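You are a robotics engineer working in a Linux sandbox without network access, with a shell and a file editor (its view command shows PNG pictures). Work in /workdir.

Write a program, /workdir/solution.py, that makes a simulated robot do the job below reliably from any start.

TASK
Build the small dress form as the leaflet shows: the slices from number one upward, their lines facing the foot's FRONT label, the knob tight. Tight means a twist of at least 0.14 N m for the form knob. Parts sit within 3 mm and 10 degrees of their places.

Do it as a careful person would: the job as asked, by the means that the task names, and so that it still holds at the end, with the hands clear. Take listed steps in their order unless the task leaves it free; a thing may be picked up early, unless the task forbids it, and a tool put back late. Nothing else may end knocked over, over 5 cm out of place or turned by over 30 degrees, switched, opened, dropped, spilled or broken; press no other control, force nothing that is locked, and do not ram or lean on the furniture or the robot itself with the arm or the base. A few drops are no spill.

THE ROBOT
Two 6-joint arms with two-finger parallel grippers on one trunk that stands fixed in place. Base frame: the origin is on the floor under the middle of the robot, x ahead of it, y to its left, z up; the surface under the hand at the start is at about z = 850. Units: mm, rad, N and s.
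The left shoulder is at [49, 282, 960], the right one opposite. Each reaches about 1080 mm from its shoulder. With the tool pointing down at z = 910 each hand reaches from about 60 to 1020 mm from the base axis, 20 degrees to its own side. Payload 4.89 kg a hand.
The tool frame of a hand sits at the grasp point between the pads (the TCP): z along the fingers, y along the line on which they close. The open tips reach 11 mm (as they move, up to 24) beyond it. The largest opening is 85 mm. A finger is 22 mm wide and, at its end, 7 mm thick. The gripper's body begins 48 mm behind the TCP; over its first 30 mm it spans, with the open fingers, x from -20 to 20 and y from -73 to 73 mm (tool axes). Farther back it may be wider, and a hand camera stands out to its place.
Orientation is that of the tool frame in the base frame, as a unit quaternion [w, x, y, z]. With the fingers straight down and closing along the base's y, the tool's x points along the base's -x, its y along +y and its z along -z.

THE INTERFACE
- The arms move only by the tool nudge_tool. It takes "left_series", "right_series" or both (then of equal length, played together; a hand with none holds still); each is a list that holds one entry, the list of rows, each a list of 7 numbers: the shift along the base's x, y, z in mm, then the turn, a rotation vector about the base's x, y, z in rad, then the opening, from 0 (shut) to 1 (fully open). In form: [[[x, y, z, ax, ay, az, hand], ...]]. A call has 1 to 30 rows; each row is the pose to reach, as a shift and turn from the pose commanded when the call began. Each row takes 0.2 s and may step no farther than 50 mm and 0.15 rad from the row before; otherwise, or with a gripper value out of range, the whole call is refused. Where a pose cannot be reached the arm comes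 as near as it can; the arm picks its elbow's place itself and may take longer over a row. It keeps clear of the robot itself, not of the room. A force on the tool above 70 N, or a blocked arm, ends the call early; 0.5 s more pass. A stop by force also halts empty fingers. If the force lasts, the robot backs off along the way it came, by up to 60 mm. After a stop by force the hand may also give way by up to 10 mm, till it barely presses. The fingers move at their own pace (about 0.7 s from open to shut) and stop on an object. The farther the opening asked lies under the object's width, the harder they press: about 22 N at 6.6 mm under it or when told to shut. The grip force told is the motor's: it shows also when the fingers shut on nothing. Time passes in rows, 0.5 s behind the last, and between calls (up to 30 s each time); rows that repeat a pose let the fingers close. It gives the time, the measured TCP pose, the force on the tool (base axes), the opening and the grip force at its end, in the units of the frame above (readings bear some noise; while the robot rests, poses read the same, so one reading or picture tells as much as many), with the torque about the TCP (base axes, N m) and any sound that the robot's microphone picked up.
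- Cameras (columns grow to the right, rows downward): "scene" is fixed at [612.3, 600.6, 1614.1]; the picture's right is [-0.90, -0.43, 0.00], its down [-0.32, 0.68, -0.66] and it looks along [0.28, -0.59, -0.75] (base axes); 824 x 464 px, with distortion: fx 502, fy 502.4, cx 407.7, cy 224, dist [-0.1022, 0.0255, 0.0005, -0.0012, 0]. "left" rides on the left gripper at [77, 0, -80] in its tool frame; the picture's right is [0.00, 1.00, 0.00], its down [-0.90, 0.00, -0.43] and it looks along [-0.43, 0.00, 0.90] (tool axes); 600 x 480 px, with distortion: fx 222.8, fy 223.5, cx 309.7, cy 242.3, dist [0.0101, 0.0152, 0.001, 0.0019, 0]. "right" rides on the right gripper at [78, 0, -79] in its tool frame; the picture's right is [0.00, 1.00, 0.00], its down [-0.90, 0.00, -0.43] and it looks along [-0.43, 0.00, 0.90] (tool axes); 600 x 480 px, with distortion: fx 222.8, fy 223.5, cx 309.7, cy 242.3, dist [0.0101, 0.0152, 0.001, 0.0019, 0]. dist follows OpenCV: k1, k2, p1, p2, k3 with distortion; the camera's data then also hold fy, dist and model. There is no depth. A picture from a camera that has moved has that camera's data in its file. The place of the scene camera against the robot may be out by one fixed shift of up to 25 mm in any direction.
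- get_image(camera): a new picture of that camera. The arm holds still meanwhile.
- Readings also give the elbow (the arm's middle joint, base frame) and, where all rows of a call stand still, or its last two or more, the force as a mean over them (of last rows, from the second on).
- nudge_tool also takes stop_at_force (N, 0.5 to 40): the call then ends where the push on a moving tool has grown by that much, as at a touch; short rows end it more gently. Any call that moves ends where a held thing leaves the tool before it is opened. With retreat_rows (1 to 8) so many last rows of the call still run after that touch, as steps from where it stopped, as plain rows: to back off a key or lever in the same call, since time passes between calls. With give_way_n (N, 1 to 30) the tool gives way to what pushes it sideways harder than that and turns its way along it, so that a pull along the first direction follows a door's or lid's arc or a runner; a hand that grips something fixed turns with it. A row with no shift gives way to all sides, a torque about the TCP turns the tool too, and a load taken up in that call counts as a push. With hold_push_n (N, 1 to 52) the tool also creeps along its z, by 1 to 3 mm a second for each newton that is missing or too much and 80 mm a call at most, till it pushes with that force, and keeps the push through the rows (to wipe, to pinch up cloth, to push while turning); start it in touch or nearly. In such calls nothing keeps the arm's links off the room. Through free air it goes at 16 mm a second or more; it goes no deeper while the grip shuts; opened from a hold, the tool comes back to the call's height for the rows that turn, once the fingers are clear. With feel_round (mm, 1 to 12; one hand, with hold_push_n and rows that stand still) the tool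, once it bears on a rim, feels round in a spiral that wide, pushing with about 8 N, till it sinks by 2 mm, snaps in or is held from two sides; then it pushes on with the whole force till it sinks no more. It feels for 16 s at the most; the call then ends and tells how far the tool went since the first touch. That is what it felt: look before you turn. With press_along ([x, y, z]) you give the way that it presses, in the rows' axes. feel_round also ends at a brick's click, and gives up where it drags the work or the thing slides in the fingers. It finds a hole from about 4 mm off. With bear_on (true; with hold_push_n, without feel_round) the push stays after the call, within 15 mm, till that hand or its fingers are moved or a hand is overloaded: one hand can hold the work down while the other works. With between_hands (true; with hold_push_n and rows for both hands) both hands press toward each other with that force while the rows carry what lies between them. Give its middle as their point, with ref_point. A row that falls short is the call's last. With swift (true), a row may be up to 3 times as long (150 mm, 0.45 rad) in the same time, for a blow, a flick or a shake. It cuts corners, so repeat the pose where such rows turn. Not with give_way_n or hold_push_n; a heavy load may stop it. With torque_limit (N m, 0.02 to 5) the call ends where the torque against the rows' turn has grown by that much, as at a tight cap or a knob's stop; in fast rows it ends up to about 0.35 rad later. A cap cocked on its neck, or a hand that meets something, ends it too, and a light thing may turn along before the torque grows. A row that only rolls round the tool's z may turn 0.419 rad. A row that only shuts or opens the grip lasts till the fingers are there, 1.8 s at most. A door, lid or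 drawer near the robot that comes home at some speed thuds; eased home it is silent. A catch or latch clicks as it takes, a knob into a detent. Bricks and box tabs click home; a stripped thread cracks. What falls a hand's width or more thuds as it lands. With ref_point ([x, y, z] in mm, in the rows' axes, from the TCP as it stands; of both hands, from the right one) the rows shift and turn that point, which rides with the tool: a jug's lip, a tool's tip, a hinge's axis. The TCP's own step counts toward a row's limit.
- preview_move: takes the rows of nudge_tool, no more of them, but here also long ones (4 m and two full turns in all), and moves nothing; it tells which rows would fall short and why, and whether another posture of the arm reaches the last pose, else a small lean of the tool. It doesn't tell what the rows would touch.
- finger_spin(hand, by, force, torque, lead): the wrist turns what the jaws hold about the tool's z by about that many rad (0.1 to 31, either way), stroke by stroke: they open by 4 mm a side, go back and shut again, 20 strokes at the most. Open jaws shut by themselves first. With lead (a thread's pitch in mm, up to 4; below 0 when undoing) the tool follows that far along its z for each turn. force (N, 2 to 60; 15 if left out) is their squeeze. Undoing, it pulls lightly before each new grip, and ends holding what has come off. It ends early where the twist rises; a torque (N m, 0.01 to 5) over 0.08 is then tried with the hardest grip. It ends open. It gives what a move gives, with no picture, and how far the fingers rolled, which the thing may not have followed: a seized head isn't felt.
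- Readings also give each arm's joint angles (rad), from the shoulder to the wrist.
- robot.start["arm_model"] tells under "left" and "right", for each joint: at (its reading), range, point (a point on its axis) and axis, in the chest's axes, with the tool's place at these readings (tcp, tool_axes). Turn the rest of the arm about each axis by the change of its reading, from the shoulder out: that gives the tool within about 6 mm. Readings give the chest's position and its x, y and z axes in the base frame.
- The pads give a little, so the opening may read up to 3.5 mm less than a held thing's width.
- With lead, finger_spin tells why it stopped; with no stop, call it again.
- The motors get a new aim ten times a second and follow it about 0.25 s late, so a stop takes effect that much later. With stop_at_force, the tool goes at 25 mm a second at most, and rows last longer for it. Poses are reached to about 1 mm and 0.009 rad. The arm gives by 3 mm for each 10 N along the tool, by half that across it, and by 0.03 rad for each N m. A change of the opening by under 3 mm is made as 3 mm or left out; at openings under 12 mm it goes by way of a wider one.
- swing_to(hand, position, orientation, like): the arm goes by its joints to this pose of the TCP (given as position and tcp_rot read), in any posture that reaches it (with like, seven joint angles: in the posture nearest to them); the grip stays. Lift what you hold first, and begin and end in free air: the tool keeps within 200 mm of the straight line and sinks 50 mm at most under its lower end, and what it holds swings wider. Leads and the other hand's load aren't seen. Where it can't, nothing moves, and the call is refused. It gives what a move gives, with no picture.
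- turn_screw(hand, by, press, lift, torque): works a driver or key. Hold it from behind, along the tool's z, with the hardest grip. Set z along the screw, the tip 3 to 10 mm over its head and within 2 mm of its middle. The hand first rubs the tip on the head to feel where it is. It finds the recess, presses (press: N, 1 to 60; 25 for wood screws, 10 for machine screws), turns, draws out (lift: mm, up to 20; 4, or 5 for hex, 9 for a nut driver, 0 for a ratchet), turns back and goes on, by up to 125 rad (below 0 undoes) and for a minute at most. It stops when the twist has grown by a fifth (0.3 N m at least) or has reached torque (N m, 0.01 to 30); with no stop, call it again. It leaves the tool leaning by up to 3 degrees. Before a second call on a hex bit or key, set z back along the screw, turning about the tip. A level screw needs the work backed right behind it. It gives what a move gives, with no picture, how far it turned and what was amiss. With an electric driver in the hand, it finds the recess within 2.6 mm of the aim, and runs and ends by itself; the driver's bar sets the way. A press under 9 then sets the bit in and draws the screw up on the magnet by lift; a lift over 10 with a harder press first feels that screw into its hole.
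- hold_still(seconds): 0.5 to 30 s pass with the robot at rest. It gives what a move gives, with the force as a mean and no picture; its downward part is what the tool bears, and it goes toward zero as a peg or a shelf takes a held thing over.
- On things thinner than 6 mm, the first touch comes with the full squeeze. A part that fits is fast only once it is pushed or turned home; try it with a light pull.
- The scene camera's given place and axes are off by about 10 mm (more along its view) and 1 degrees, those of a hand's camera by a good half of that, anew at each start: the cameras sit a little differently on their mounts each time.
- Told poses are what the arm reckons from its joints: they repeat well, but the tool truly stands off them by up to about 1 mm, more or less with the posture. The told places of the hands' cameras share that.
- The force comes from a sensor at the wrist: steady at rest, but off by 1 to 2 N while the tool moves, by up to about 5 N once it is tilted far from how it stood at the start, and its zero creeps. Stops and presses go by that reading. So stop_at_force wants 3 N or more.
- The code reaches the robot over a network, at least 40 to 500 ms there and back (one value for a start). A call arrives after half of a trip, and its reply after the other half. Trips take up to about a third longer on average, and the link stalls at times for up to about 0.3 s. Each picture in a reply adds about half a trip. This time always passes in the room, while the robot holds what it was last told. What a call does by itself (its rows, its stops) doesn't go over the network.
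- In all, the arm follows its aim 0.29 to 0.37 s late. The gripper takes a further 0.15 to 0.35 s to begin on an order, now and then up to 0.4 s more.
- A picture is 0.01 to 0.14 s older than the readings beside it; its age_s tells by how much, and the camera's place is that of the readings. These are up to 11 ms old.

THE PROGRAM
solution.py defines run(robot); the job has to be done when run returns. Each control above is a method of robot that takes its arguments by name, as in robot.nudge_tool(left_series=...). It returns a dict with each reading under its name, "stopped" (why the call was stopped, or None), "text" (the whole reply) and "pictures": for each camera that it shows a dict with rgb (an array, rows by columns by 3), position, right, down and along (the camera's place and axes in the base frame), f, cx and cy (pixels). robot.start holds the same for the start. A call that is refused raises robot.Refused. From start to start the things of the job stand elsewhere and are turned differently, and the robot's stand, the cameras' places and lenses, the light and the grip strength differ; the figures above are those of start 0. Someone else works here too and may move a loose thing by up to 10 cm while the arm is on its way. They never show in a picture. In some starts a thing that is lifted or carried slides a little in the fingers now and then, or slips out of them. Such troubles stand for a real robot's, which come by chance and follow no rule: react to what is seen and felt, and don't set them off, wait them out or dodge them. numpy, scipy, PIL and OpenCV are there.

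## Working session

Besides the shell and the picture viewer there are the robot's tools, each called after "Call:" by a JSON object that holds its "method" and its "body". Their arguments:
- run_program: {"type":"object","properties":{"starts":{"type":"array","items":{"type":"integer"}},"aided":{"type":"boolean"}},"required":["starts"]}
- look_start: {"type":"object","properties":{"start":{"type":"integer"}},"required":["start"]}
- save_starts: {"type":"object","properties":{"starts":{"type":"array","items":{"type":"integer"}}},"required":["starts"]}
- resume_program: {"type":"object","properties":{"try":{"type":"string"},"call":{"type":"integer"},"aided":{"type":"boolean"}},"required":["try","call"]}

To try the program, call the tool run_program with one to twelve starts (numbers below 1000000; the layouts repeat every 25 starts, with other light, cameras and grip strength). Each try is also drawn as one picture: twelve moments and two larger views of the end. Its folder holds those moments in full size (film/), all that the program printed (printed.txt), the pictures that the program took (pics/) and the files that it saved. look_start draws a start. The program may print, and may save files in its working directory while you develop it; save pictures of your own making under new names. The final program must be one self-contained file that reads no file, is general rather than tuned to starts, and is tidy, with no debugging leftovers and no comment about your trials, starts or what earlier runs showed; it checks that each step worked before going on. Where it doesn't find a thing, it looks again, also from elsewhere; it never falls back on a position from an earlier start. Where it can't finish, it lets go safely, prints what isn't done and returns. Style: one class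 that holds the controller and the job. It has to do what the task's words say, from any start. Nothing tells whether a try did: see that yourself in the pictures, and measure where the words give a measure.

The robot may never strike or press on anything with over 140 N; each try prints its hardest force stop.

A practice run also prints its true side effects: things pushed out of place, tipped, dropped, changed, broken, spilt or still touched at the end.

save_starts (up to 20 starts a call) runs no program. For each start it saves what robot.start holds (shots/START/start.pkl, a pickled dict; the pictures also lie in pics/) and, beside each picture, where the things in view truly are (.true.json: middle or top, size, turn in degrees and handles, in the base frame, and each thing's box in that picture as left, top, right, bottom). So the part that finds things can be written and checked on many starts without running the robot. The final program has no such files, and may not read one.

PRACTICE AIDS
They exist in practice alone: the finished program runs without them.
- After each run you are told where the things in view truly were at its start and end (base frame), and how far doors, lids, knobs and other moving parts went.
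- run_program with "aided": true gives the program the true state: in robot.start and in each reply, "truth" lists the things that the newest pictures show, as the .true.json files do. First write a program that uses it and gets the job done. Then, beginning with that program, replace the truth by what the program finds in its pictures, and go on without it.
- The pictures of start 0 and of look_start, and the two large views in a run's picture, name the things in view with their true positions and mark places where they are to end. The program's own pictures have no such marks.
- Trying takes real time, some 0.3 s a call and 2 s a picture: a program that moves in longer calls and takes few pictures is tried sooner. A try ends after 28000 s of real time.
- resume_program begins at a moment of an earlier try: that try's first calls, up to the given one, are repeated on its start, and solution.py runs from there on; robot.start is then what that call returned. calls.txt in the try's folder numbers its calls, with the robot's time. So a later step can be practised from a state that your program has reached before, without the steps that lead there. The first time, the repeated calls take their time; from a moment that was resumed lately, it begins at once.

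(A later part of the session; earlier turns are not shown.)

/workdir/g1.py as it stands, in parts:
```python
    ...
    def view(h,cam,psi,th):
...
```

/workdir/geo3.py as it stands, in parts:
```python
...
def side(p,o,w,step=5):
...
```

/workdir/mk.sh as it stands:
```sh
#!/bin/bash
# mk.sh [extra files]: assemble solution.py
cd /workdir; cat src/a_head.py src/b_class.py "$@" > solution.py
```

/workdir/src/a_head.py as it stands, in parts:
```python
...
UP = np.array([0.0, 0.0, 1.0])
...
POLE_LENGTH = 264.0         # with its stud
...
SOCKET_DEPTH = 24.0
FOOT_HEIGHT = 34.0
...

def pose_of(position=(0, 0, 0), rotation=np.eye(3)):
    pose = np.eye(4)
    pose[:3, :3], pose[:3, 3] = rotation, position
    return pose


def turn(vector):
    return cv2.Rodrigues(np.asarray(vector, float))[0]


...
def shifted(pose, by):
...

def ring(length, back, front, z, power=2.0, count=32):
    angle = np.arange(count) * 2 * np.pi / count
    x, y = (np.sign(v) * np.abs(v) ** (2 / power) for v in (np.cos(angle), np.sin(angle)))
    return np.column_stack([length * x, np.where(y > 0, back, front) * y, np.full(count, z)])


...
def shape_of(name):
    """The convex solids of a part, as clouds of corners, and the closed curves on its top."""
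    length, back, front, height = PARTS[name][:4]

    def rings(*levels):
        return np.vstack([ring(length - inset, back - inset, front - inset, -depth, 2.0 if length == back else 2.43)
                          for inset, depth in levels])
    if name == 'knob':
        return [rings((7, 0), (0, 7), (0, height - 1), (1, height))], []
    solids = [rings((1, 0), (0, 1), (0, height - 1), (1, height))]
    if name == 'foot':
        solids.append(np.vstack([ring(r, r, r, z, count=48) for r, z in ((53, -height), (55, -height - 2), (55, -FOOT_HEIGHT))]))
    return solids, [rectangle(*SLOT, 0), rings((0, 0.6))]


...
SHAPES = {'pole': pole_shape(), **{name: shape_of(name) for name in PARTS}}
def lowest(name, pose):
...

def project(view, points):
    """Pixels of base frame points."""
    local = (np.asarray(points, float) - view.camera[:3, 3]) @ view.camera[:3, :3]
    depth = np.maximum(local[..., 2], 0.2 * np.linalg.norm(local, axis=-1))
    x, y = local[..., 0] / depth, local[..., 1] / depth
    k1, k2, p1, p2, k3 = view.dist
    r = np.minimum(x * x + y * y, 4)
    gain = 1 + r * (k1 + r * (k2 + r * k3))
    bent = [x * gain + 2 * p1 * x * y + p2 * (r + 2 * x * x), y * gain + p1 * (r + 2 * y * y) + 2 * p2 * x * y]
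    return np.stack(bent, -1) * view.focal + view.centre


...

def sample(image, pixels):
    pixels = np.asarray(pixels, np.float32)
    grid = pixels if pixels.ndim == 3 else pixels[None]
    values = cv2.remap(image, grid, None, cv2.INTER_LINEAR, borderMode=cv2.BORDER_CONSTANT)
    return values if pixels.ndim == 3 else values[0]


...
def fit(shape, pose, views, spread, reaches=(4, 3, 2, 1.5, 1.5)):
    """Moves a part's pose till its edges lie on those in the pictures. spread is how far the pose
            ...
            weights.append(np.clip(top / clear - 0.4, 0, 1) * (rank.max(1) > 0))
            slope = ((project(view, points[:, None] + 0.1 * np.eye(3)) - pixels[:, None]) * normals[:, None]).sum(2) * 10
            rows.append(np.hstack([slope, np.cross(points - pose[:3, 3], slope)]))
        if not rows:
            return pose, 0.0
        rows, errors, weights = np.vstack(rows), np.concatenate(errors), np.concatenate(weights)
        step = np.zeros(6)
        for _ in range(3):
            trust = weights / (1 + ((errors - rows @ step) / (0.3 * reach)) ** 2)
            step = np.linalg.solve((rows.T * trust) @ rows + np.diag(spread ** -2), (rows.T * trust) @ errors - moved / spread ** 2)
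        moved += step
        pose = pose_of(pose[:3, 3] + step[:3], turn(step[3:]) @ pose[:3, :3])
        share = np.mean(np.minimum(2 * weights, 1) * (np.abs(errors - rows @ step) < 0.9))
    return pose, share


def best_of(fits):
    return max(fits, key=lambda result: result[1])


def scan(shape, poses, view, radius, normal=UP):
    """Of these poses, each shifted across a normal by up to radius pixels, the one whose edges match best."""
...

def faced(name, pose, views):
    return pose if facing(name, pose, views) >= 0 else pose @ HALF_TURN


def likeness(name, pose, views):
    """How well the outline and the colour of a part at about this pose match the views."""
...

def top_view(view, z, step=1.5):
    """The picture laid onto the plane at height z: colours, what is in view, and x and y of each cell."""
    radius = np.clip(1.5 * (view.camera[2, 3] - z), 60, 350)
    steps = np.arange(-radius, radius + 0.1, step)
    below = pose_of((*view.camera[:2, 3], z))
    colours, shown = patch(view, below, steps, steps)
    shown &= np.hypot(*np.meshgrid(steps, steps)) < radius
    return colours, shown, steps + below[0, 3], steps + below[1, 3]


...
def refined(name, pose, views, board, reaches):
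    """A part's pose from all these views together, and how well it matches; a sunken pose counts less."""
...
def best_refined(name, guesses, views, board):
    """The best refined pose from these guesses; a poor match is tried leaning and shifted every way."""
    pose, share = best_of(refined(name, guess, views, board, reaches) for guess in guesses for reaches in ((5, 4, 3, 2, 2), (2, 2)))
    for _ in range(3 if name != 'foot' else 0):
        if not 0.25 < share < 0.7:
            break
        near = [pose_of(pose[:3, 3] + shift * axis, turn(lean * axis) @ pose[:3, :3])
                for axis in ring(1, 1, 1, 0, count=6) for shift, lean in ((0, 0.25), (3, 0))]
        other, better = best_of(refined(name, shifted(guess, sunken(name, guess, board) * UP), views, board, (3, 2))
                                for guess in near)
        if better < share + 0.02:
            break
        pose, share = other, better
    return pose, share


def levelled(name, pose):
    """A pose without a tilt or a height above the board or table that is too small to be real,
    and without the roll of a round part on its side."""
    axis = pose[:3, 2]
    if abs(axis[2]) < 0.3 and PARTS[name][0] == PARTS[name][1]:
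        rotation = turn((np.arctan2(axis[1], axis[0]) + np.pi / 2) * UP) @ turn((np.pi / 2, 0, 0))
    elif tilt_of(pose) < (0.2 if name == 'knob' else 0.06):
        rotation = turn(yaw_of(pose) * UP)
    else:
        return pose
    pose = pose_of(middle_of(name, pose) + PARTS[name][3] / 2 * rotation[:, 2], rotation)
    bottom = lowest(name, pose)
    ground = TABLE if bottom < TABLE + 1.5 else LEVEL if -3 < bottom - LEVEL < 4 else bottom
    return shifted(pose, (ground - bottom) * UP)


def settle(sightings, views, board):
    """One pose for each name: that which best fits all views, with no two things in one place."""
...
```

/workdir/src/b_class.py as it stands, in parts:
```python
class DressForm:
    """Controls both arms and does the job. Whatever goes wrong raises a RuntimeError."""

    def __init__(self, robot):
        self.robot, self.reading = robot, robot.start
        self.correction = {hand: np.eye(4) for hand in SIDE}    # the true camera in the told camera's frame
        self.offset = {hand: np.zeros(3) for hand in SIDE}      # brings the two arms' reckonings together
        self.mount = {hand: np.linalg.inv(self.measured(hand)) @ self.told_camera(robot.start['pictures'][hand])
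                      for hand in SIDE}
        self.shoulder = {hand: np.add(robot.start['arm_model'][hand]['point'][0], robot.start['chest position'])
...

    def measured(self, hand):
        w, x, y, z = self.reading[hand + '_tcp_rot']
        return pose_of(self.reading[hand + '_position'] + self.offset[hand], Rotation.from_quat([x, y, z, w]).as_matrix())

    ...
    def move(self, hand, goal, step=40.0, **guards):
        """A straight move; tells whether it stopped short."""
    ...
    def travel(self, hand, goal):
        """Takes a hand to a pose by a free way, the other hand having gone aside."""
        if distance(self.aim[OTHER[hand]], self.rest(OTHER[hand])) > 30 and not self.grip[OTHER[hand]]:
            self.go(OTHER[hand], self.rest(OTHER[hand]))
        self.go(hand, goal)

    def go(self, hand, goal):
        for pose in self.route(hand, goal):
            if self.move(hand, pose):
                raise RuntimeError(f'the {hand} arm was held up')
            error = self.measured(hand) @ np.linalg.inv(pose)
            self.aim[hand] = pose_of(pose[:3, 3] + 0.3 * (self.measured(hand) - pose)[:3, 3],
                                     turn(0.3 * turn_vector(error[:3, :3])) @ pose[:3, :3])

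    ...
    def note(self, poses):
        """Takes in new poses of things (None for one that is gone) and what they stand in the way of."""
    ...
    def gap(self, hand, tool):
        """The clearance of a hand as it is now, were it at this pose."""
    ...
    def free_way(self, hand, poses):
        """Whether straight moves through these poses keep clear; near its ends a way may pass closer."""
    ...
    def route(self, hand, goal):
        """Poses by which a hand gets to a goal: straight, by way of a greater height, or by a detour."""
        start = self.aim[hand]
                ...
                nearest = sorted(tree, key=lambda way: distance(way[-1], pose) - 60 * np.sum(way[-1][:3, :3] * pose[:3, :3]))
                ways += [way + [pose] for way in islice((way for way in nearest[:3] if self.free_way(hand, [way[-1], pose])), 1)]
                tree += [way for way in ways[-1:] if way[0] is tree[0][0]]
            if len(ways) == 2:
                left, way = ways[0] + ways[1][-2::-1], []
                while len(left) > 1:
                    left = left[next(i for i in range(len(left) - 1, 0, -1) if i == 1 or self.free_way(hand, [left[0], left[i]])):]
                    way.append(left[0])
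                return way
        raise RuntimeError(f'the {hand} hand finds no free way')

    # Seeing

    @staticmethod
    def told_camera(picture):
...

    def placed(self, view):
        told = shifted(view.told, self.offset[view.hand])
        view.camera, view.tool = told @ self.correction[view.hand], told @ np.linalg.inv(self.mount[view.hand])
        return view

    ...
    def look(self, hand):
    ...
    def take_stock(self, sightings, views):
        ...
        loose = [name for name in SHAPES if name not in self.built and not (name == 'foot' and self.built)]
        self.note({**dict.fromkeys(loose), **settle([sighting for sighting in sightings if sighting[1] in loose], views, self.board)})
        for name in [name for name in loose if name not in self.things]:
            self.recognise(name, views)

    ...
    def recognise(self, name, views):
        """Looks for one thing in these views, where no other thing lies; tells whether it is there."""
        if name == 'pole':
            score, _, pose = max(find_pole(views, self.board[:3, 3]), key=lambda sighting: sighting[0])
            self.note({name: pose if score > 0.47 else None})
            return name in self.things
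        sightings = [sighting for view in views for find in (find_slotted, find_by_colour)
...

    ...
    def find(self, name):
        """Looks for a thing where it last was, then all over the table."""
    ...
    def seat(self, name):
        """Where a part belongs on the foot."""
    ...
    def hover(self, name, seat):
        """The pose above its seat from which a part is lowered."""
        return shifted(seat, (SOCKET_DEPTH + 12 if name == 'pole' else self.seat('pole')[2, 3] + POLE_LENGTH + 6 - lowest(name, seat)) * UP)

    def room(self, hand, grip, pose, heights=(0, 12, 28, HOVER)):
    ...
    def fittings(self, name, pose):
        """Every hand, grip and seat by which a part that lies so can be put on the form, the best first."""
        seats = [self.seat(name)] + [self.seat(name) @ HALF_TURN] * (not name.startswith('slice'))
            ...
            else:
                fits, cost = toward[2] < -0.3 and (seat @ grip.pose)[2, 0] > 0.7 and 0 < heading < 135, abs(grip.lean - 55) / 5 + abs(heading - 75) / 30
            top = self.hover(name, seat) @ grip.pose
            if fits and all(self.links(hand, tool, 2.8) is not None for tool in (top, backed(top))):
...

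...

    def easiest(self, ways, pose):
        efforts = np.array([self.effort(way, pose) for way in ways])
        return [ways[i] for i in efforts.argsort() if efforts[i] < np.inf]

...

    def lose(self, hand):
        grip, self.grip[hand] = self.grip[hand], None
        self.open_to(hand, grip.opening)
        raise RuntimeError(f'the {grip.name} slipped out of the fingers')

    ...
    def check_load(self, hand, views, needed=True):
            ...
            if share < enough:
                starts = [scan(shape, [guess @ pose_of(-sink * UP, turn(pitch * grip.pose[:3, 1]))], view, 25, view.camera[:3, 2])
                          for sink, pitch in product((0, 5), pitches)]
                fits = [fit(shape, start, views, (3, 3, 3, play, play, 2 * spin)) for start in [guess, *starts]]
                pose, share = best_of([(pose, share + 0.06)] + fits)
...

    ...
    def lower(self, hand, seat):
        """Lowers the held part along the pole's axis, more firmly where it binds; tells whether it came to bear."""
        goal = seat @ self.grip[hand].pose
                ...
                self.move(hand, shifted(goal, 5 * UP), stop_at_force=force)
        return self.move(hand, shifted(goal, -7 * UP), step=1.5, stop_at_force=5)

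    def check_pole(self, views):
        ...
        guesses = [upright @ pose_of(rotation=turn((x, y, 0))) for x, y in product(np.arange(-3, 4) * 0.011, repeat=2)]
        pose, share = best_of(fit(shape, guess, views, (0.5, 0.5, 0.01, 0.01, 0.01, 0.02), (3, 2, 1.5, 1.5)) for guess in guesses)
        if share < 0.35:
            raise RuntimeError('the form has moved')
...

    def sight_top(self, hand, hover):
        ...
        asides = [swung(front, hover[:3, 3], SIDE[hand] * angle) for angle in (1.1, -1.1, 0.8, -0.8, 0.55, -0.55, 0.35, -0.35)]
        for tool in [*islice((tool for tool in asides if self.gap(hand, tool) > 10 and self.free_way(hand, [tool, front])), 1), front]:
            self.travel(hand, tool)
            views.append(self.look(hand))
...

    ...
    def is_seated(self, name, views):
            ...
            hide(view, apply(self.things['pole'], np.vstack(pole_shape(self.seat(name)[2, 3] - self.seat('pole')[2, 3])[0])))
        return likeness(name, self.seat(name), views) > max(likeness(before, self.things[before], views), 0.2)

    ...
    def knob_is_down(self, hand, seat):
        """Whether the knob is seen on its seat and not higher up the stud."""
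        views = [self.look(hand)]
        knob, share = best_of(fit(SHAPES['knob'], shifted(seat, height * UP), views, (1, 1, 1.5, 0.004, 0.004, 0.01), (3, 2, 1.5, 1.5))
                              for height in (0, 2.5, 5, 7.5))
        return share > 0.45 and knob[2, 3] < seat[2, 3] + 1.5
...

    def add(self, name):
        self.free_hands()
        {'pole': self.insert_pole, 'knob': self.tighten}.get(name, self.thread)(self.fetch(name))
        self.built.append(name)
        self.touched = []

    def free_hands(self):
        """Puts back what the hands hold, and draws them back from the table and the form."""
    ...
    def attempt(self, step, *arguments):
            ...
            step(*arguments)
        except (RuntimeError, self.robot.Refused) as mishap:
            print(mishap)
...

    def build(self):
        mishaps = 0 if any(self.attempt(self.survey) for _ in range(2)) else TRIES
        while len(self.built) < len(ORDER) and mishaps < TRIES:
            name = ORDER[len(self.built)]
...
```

```bash
cd /workdir && python3 - <<'E'
def edit(p, pairs):
    s=open(p).read()
    for old,new in pairs:
        assert s.count(old)==1,(s.count(old),old)
        s=s.replace(old,new)
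    open(p,'w').write(s)
edit('src/a_head.py',[
('''        solids.append(np.vstack([ring(r, r, r, z, count=48) for r, z in ((53, -height), (55, -height - 2), (55, -FOOT_HEIGHT))]))
''','''        disc = ((53, -height), (55, -height - 2), (55, -FOOT_HEIGHT))
        solids.append(np.vstack([ring(r, r, r, z, count=48) for r, z in disc]))
'''),
('''            trust = weights / (1 + ((errors - rows @ step) / (0.3 * reach)) ** 2)
            step = np.linalg.solve((rows.T * trust) @ rows + np.diag(spread ** -2), (rows.T * trust) @ errors - moved / spread ** 2)
''','''            trusted = rows.T * (weights / (1 + ((errors - rows @ step) / (0.3 * reach)) ** 2))
            step = np.linalg.solve(trusted @ rows + np.diag(spread ** -2), trusted @ errors - moved / spread ** 2)
'''),
('''    pose, share = best_of(refined(name, guess, views, board, reaches) for guess in guesses for reaches in ((5, 4, 3, 2, 2), (2, 2)))
''','''    pose, share = best_of(refined(name, guess, views, board, reaches)
                          for guess in guesses for reaches in ((5, 4, 3, 2, 2), (2, 2)))
'''),
('''def best_of(fits):
''','''def best_of(fits):
    """Of some poses with their scores, the pair that scores highest."""
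'''),
('''def faced(name, pose, views):
''','''def faced(name, pose, views):
    """This pose or its half turn, whichever puts the marks where they are seen."""
'''),
('''def pose_of(position''','''# Poses and shapes

def pose_of(position'''),
('''def project(view, points):''','''# Matching parts to pictures

def project(view, points):'''),
('''def top_view(view, z''','''# Finding things

def top_view(view, z'''),
('''def turn(vector):
''','''def turn(vector):
    """The rotation matrix of a rotation vector."""
'''),
('''def ring(length, back, front, z, power=2.0, count=32):
''','''def ring(length, back, front, z, power=2.0, count=32):
    """Points round an oval at height z; a higher power makes it squarer."""
'''),
('''def sample(image, pixels):
''','''def sample(image, pixels):
    """An image's values at these pixels, 0 outside it."""
'''),
('''    """A pose without a tilt or a height above the board or table that is too small to be real,
    and without the roll of a round part on its side."""''','''    """A pose rid of a tilt, or a gap to the board or table, that is too small to be real,
    and of the roll of a round part on its side."""'''),
])
edit('src/b_class.py',[
('''                ways += [way + [pose] for way in islice((way for way in nearest[:3] if self.free_way(hand, [way[-1], pose])), 1)]
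''','''                ways += islice((way + [pose] for way in nearest[:3] if self.free_way(hand, [way[-1], pose])), 1)
'''),
('''            if len(ways) == 2:
                left, way = ways[0] + ways[1][-2::-1], []
                while len(left) > 1:
                    left = left[next(i for i in range(len(left) - 1, 0, -1) if i == 1 or self.free_way(hand, [left[0], left[i]])):]
                    way.append(left[0])
                return way
        raise RuntimeError(f'the {hand} hand finds no free way')
''','''            if len(ways) == 2:
                return self.shortened(hand, ways[0] + ways[1][-2::-1])
        raise RuntimeError(f'the {hand} hand finds no free way')

    def shortened(self, hand, poses):
        """The poses after the first, without those that a free straight move can skip."""
        if len(poses) < 2:
            return []
        reached = next(i for i in range(len(poses) - 1, 0, -1) if i == 1 or self.free_way(hand, [poses[0], poses[i]]))
        return [poses[reached], *self.shortened(hand, poses[reached:])]
'''),
('''        self.note({**dict.fromkeys(loose), **settle([sighting for sighting in sightings if sighting[1] in loose], views, self.board)})
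''','''        found = settle([sighting for sighting in sightings if sighting[1] in loose], views, self.board)
        self.note({name: found.get(name) for name in loose})
'''),
('''        return shifted(seat, (SOCKET_DEPTH + 12 if name == 'pole' else self.seat('pole')[2, 3] + POLE_LENGTH + 6 - lowest(name, seat)) * UP)
''','''        if name == 'pole':
            return shifted(seat, (SOCKET_DEPTH + 12) * UP)
        return shifted(seat, (self.seat('pole')[2, 3] + POLE_LENGTH + 6 - lowest(name, seat)) * UP)
'''),
('''                fits, cost = toward[2] < -0.3 and (seat @ grip.pose)[2, 0] > 0.7 and 0 < heading < 135, abs(grip.lean - 55) / 5 + abs(heading - 75) / 30
''','''                fits = toward[2] < -0.3 and (seat @ grip.pose)[2, 0] > 0.7 and 0 < heading < 135
                cost = abs(grip.lean - 55) / 5 + abs(heading - 75) / 30
'''),
('''                starts = [scan(shape, [guess @ pose_of(-sink * UP, turn(pitch * grip.pose[:3, 1]))], view, 25, view.camera[:3, 2])
                          for sink, pitch in product((0, 5), pitches)]
''','''                slid = [guess @ pose_of(-sink * UP, turn(pitch * grip.pose[:3, 1])) for sink, pitch in product((0, 5), pitches)]
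                starts = [scan(shape, [start], view, 25, view.camera[:3, 2]) for start in slid]
'''),
('''        pose, share = best_of(fit(shape, guess, views, (0.5, 0.5, 0.01, 0.01, 0.01, 0.02), (3, 2, 1.5, 1.5)) for guess in guesses)
''','''        spread = (0.5, 0.5, 0.01, 0.01, 0.01, 0.02)
        pose, share = best_of(fit(shape, guess, views, spread, (3, 2, 1.5, 1.5)) for guess in guesses)
'''),
('''        for tool in [*islice((tool for tool in asides if self.gap(hand, tool) > 10 and self.free_way(hand, [tool, front])), 1), front]:
''','''        free = (tool for tool in asides if self.gap(hand, tool) > 10 and self.free_way(hand, [tool, front]))
        for tool in [*islice(free, 1), front]:
'''),
('''        views = [self.look(hand)]
        knob, share = best_of(fit(SHAPES['knob'], shifted(seat, height * UP), views, (1, 1, 1.5, 0.004, 0.004, 0.01), (3, 2, 1.5, 1.5))
''','''        views, spread = [self.look(hand)], (1, 1, 1.5, 0.004, 0.004, 0.01)
        knob, share = best_of(fit(SHAPES['knob'], shifted(seat, height * UP), views, spread, (3, 2, 1.5, 1.5))
'''),
('''more firmly where it binds; tells whether it came to bear."""''','''more firmly where it binds.
        Tells whether it came to bear at the depth of its seat."""'''),
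('''        return self.move(hand, shifted(goal, -7 * UP), step=1.5, stop_at_force=5)
''','''        bears = self.move(hand, shifted(goal, -7 * UP), step=1.5, stop_at_force=5)
        return bears and self.aim[hand][2, 3] < goal[2, 3] + 6
'''),
('''max(likeness(before, self.things[before], views), 0.2)''','''max(likeness(before, self.things[before], views) - 0.2, 0.25)'''),
('''    def add(self, name):
        self.free_hands()
''','''    def add(self, name):
        """Fetches a part and puts it on the form."""
        self.free_hands()
        if 'foot' not in self.things:
            self.find('foot')
'''),
('''        except (RuntimeError, self.robot.Refused) as mishap:''','''        except (RuntimeError, ValueError, LookupError, self.robot.Refused) as mishap:'''),
('''    """Controls both arms and does the job. Whatever goes wrong raises a RuntimeError."""''','''    """Controls both arms and does the job. A step that fails raises a RuntimeError and is tried afresh."""'''),
('''    def build(self):
''','''    def build(self):
        """Does the whole job, and says how far it got."""
'''),
('''    def measured(self, hand):
''','''    def measured(self, hand):
        """The pose of a hand's tool by the newest reading."""
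'''),
('''    def go(self, hand, goal):
''','''    def go(self, hand, goal):
        """Takes a hand to a pose by a free way."""
'''),
('''        """Takes a hand to a pose by a free way, the other hand having gone aside."""''','''        """Takes a hand to a pose, the other hand having gone aside."""'''),
('''    def placed(self, view):
''','''    def placed(self, view):
        """A view with its camera and tool put where the calibration says they were."""
'''),
('''    def easiest(self, ways, pose):
''','''    def easiest(self, ways, pose):
        """Those of these ways for which there is room, the easiest first."""
'''),
('''        """Every hand, grip and seat by which a part that lies so can be put on the form, the best first."""''','''        """Every hand, grip and seat by which a part that lies so can be put on the form."""'''),
('''    def lose(self, hand):
''','''    def lose(self, hand):
        """Gives up the part that a hand no longer holds."""
'''),
])
E
./mk.sh; grep -n "error = self.measured" -B6 -A4 solution.py; awk 'length>128' solution.py; OMP_NUM_THREADS=1 timeout 570 python3 dry.py 2>&1 | sed 's/REACH[^]]*][^]]*]//g' | awk '{print $1,$2,$3,$4, ($0 ~ /FAIL/ ? $0 : $NF)}' | cut -c1-300 | paste - - - - -
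```

```text
799-
800-    def go(self, hand, goal):
801-        """Takes a hand to a pose by a free way."""
802-        for pose in self.route(hand, goal):
803-            if self.move(hand, pose):
804-                raise RuntimeError(f'the {hand} arm was held up')
805:            error = self.measured(hand) @ np.linalg.inv(pose)
806-            self.aim[hand] = pose_of(pose[:3, 3] + 0.3 * (self.measured(hand) - pose)[:3, 3],
807-                                     turn(0.3 * turn_vector(error[:3, :3])) @ pose[:3, :3])
808-
809-    def rest(self, hand):
0 18s 423c views16 views9	1 27s 411c views16 views9	2 19s 402c views16 views9	3 15s 404c views16 views10	4 12s 404c views16 views10
5 13s 401c views16 views8	6 12s 402c views16 views10	7 10s 402c views16 views10	8 18s 445c views16 views9	9 15s 401c views16 views8
10 16s 417c views16 views10	11 16s 435c views16 views10	12 17s 445c views16 views9	13 9s 386c views16 views8	14 14s 401c views16 views8
15 14s 396c views16 views10	16 12s 408c views16 views10	17 10s 401c views16 views10	18 16s 441c views16 views9	19 11s 405c views16 views8
20 18s 392c views16 views10	21 13s 415c views16 views10	22 16s 385c views16 views10	23 12s 379c views16 views9	24 11s 379c views16 views10
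```

```bash
cd /workdir && python3 - <<'E'
p='src/b_class.py'; s=open(p).read()
old='''        """Takes a hand to a pose by a free way."""
'''
new='''        """Takes a hand to a pose by a free way. As rows are only shifts, the aim that is kept here
        is drawn toward the reading each time, so that it can't drift from the robot's own."""
'''
assert s.count(old)==1; open(p,'w').write(s.replace(old,new))
E
./mk.sh && cp src/a_head.py src/a_head.v33 && cp src/b_class.py src/b_class.v33 && cp solution.py solution.v33 && python3 -c "import solution" && grep -c "development only\|pickle\|open(" solution.py; wc -l solution.py
```

```text
0
1517 solution.py
```

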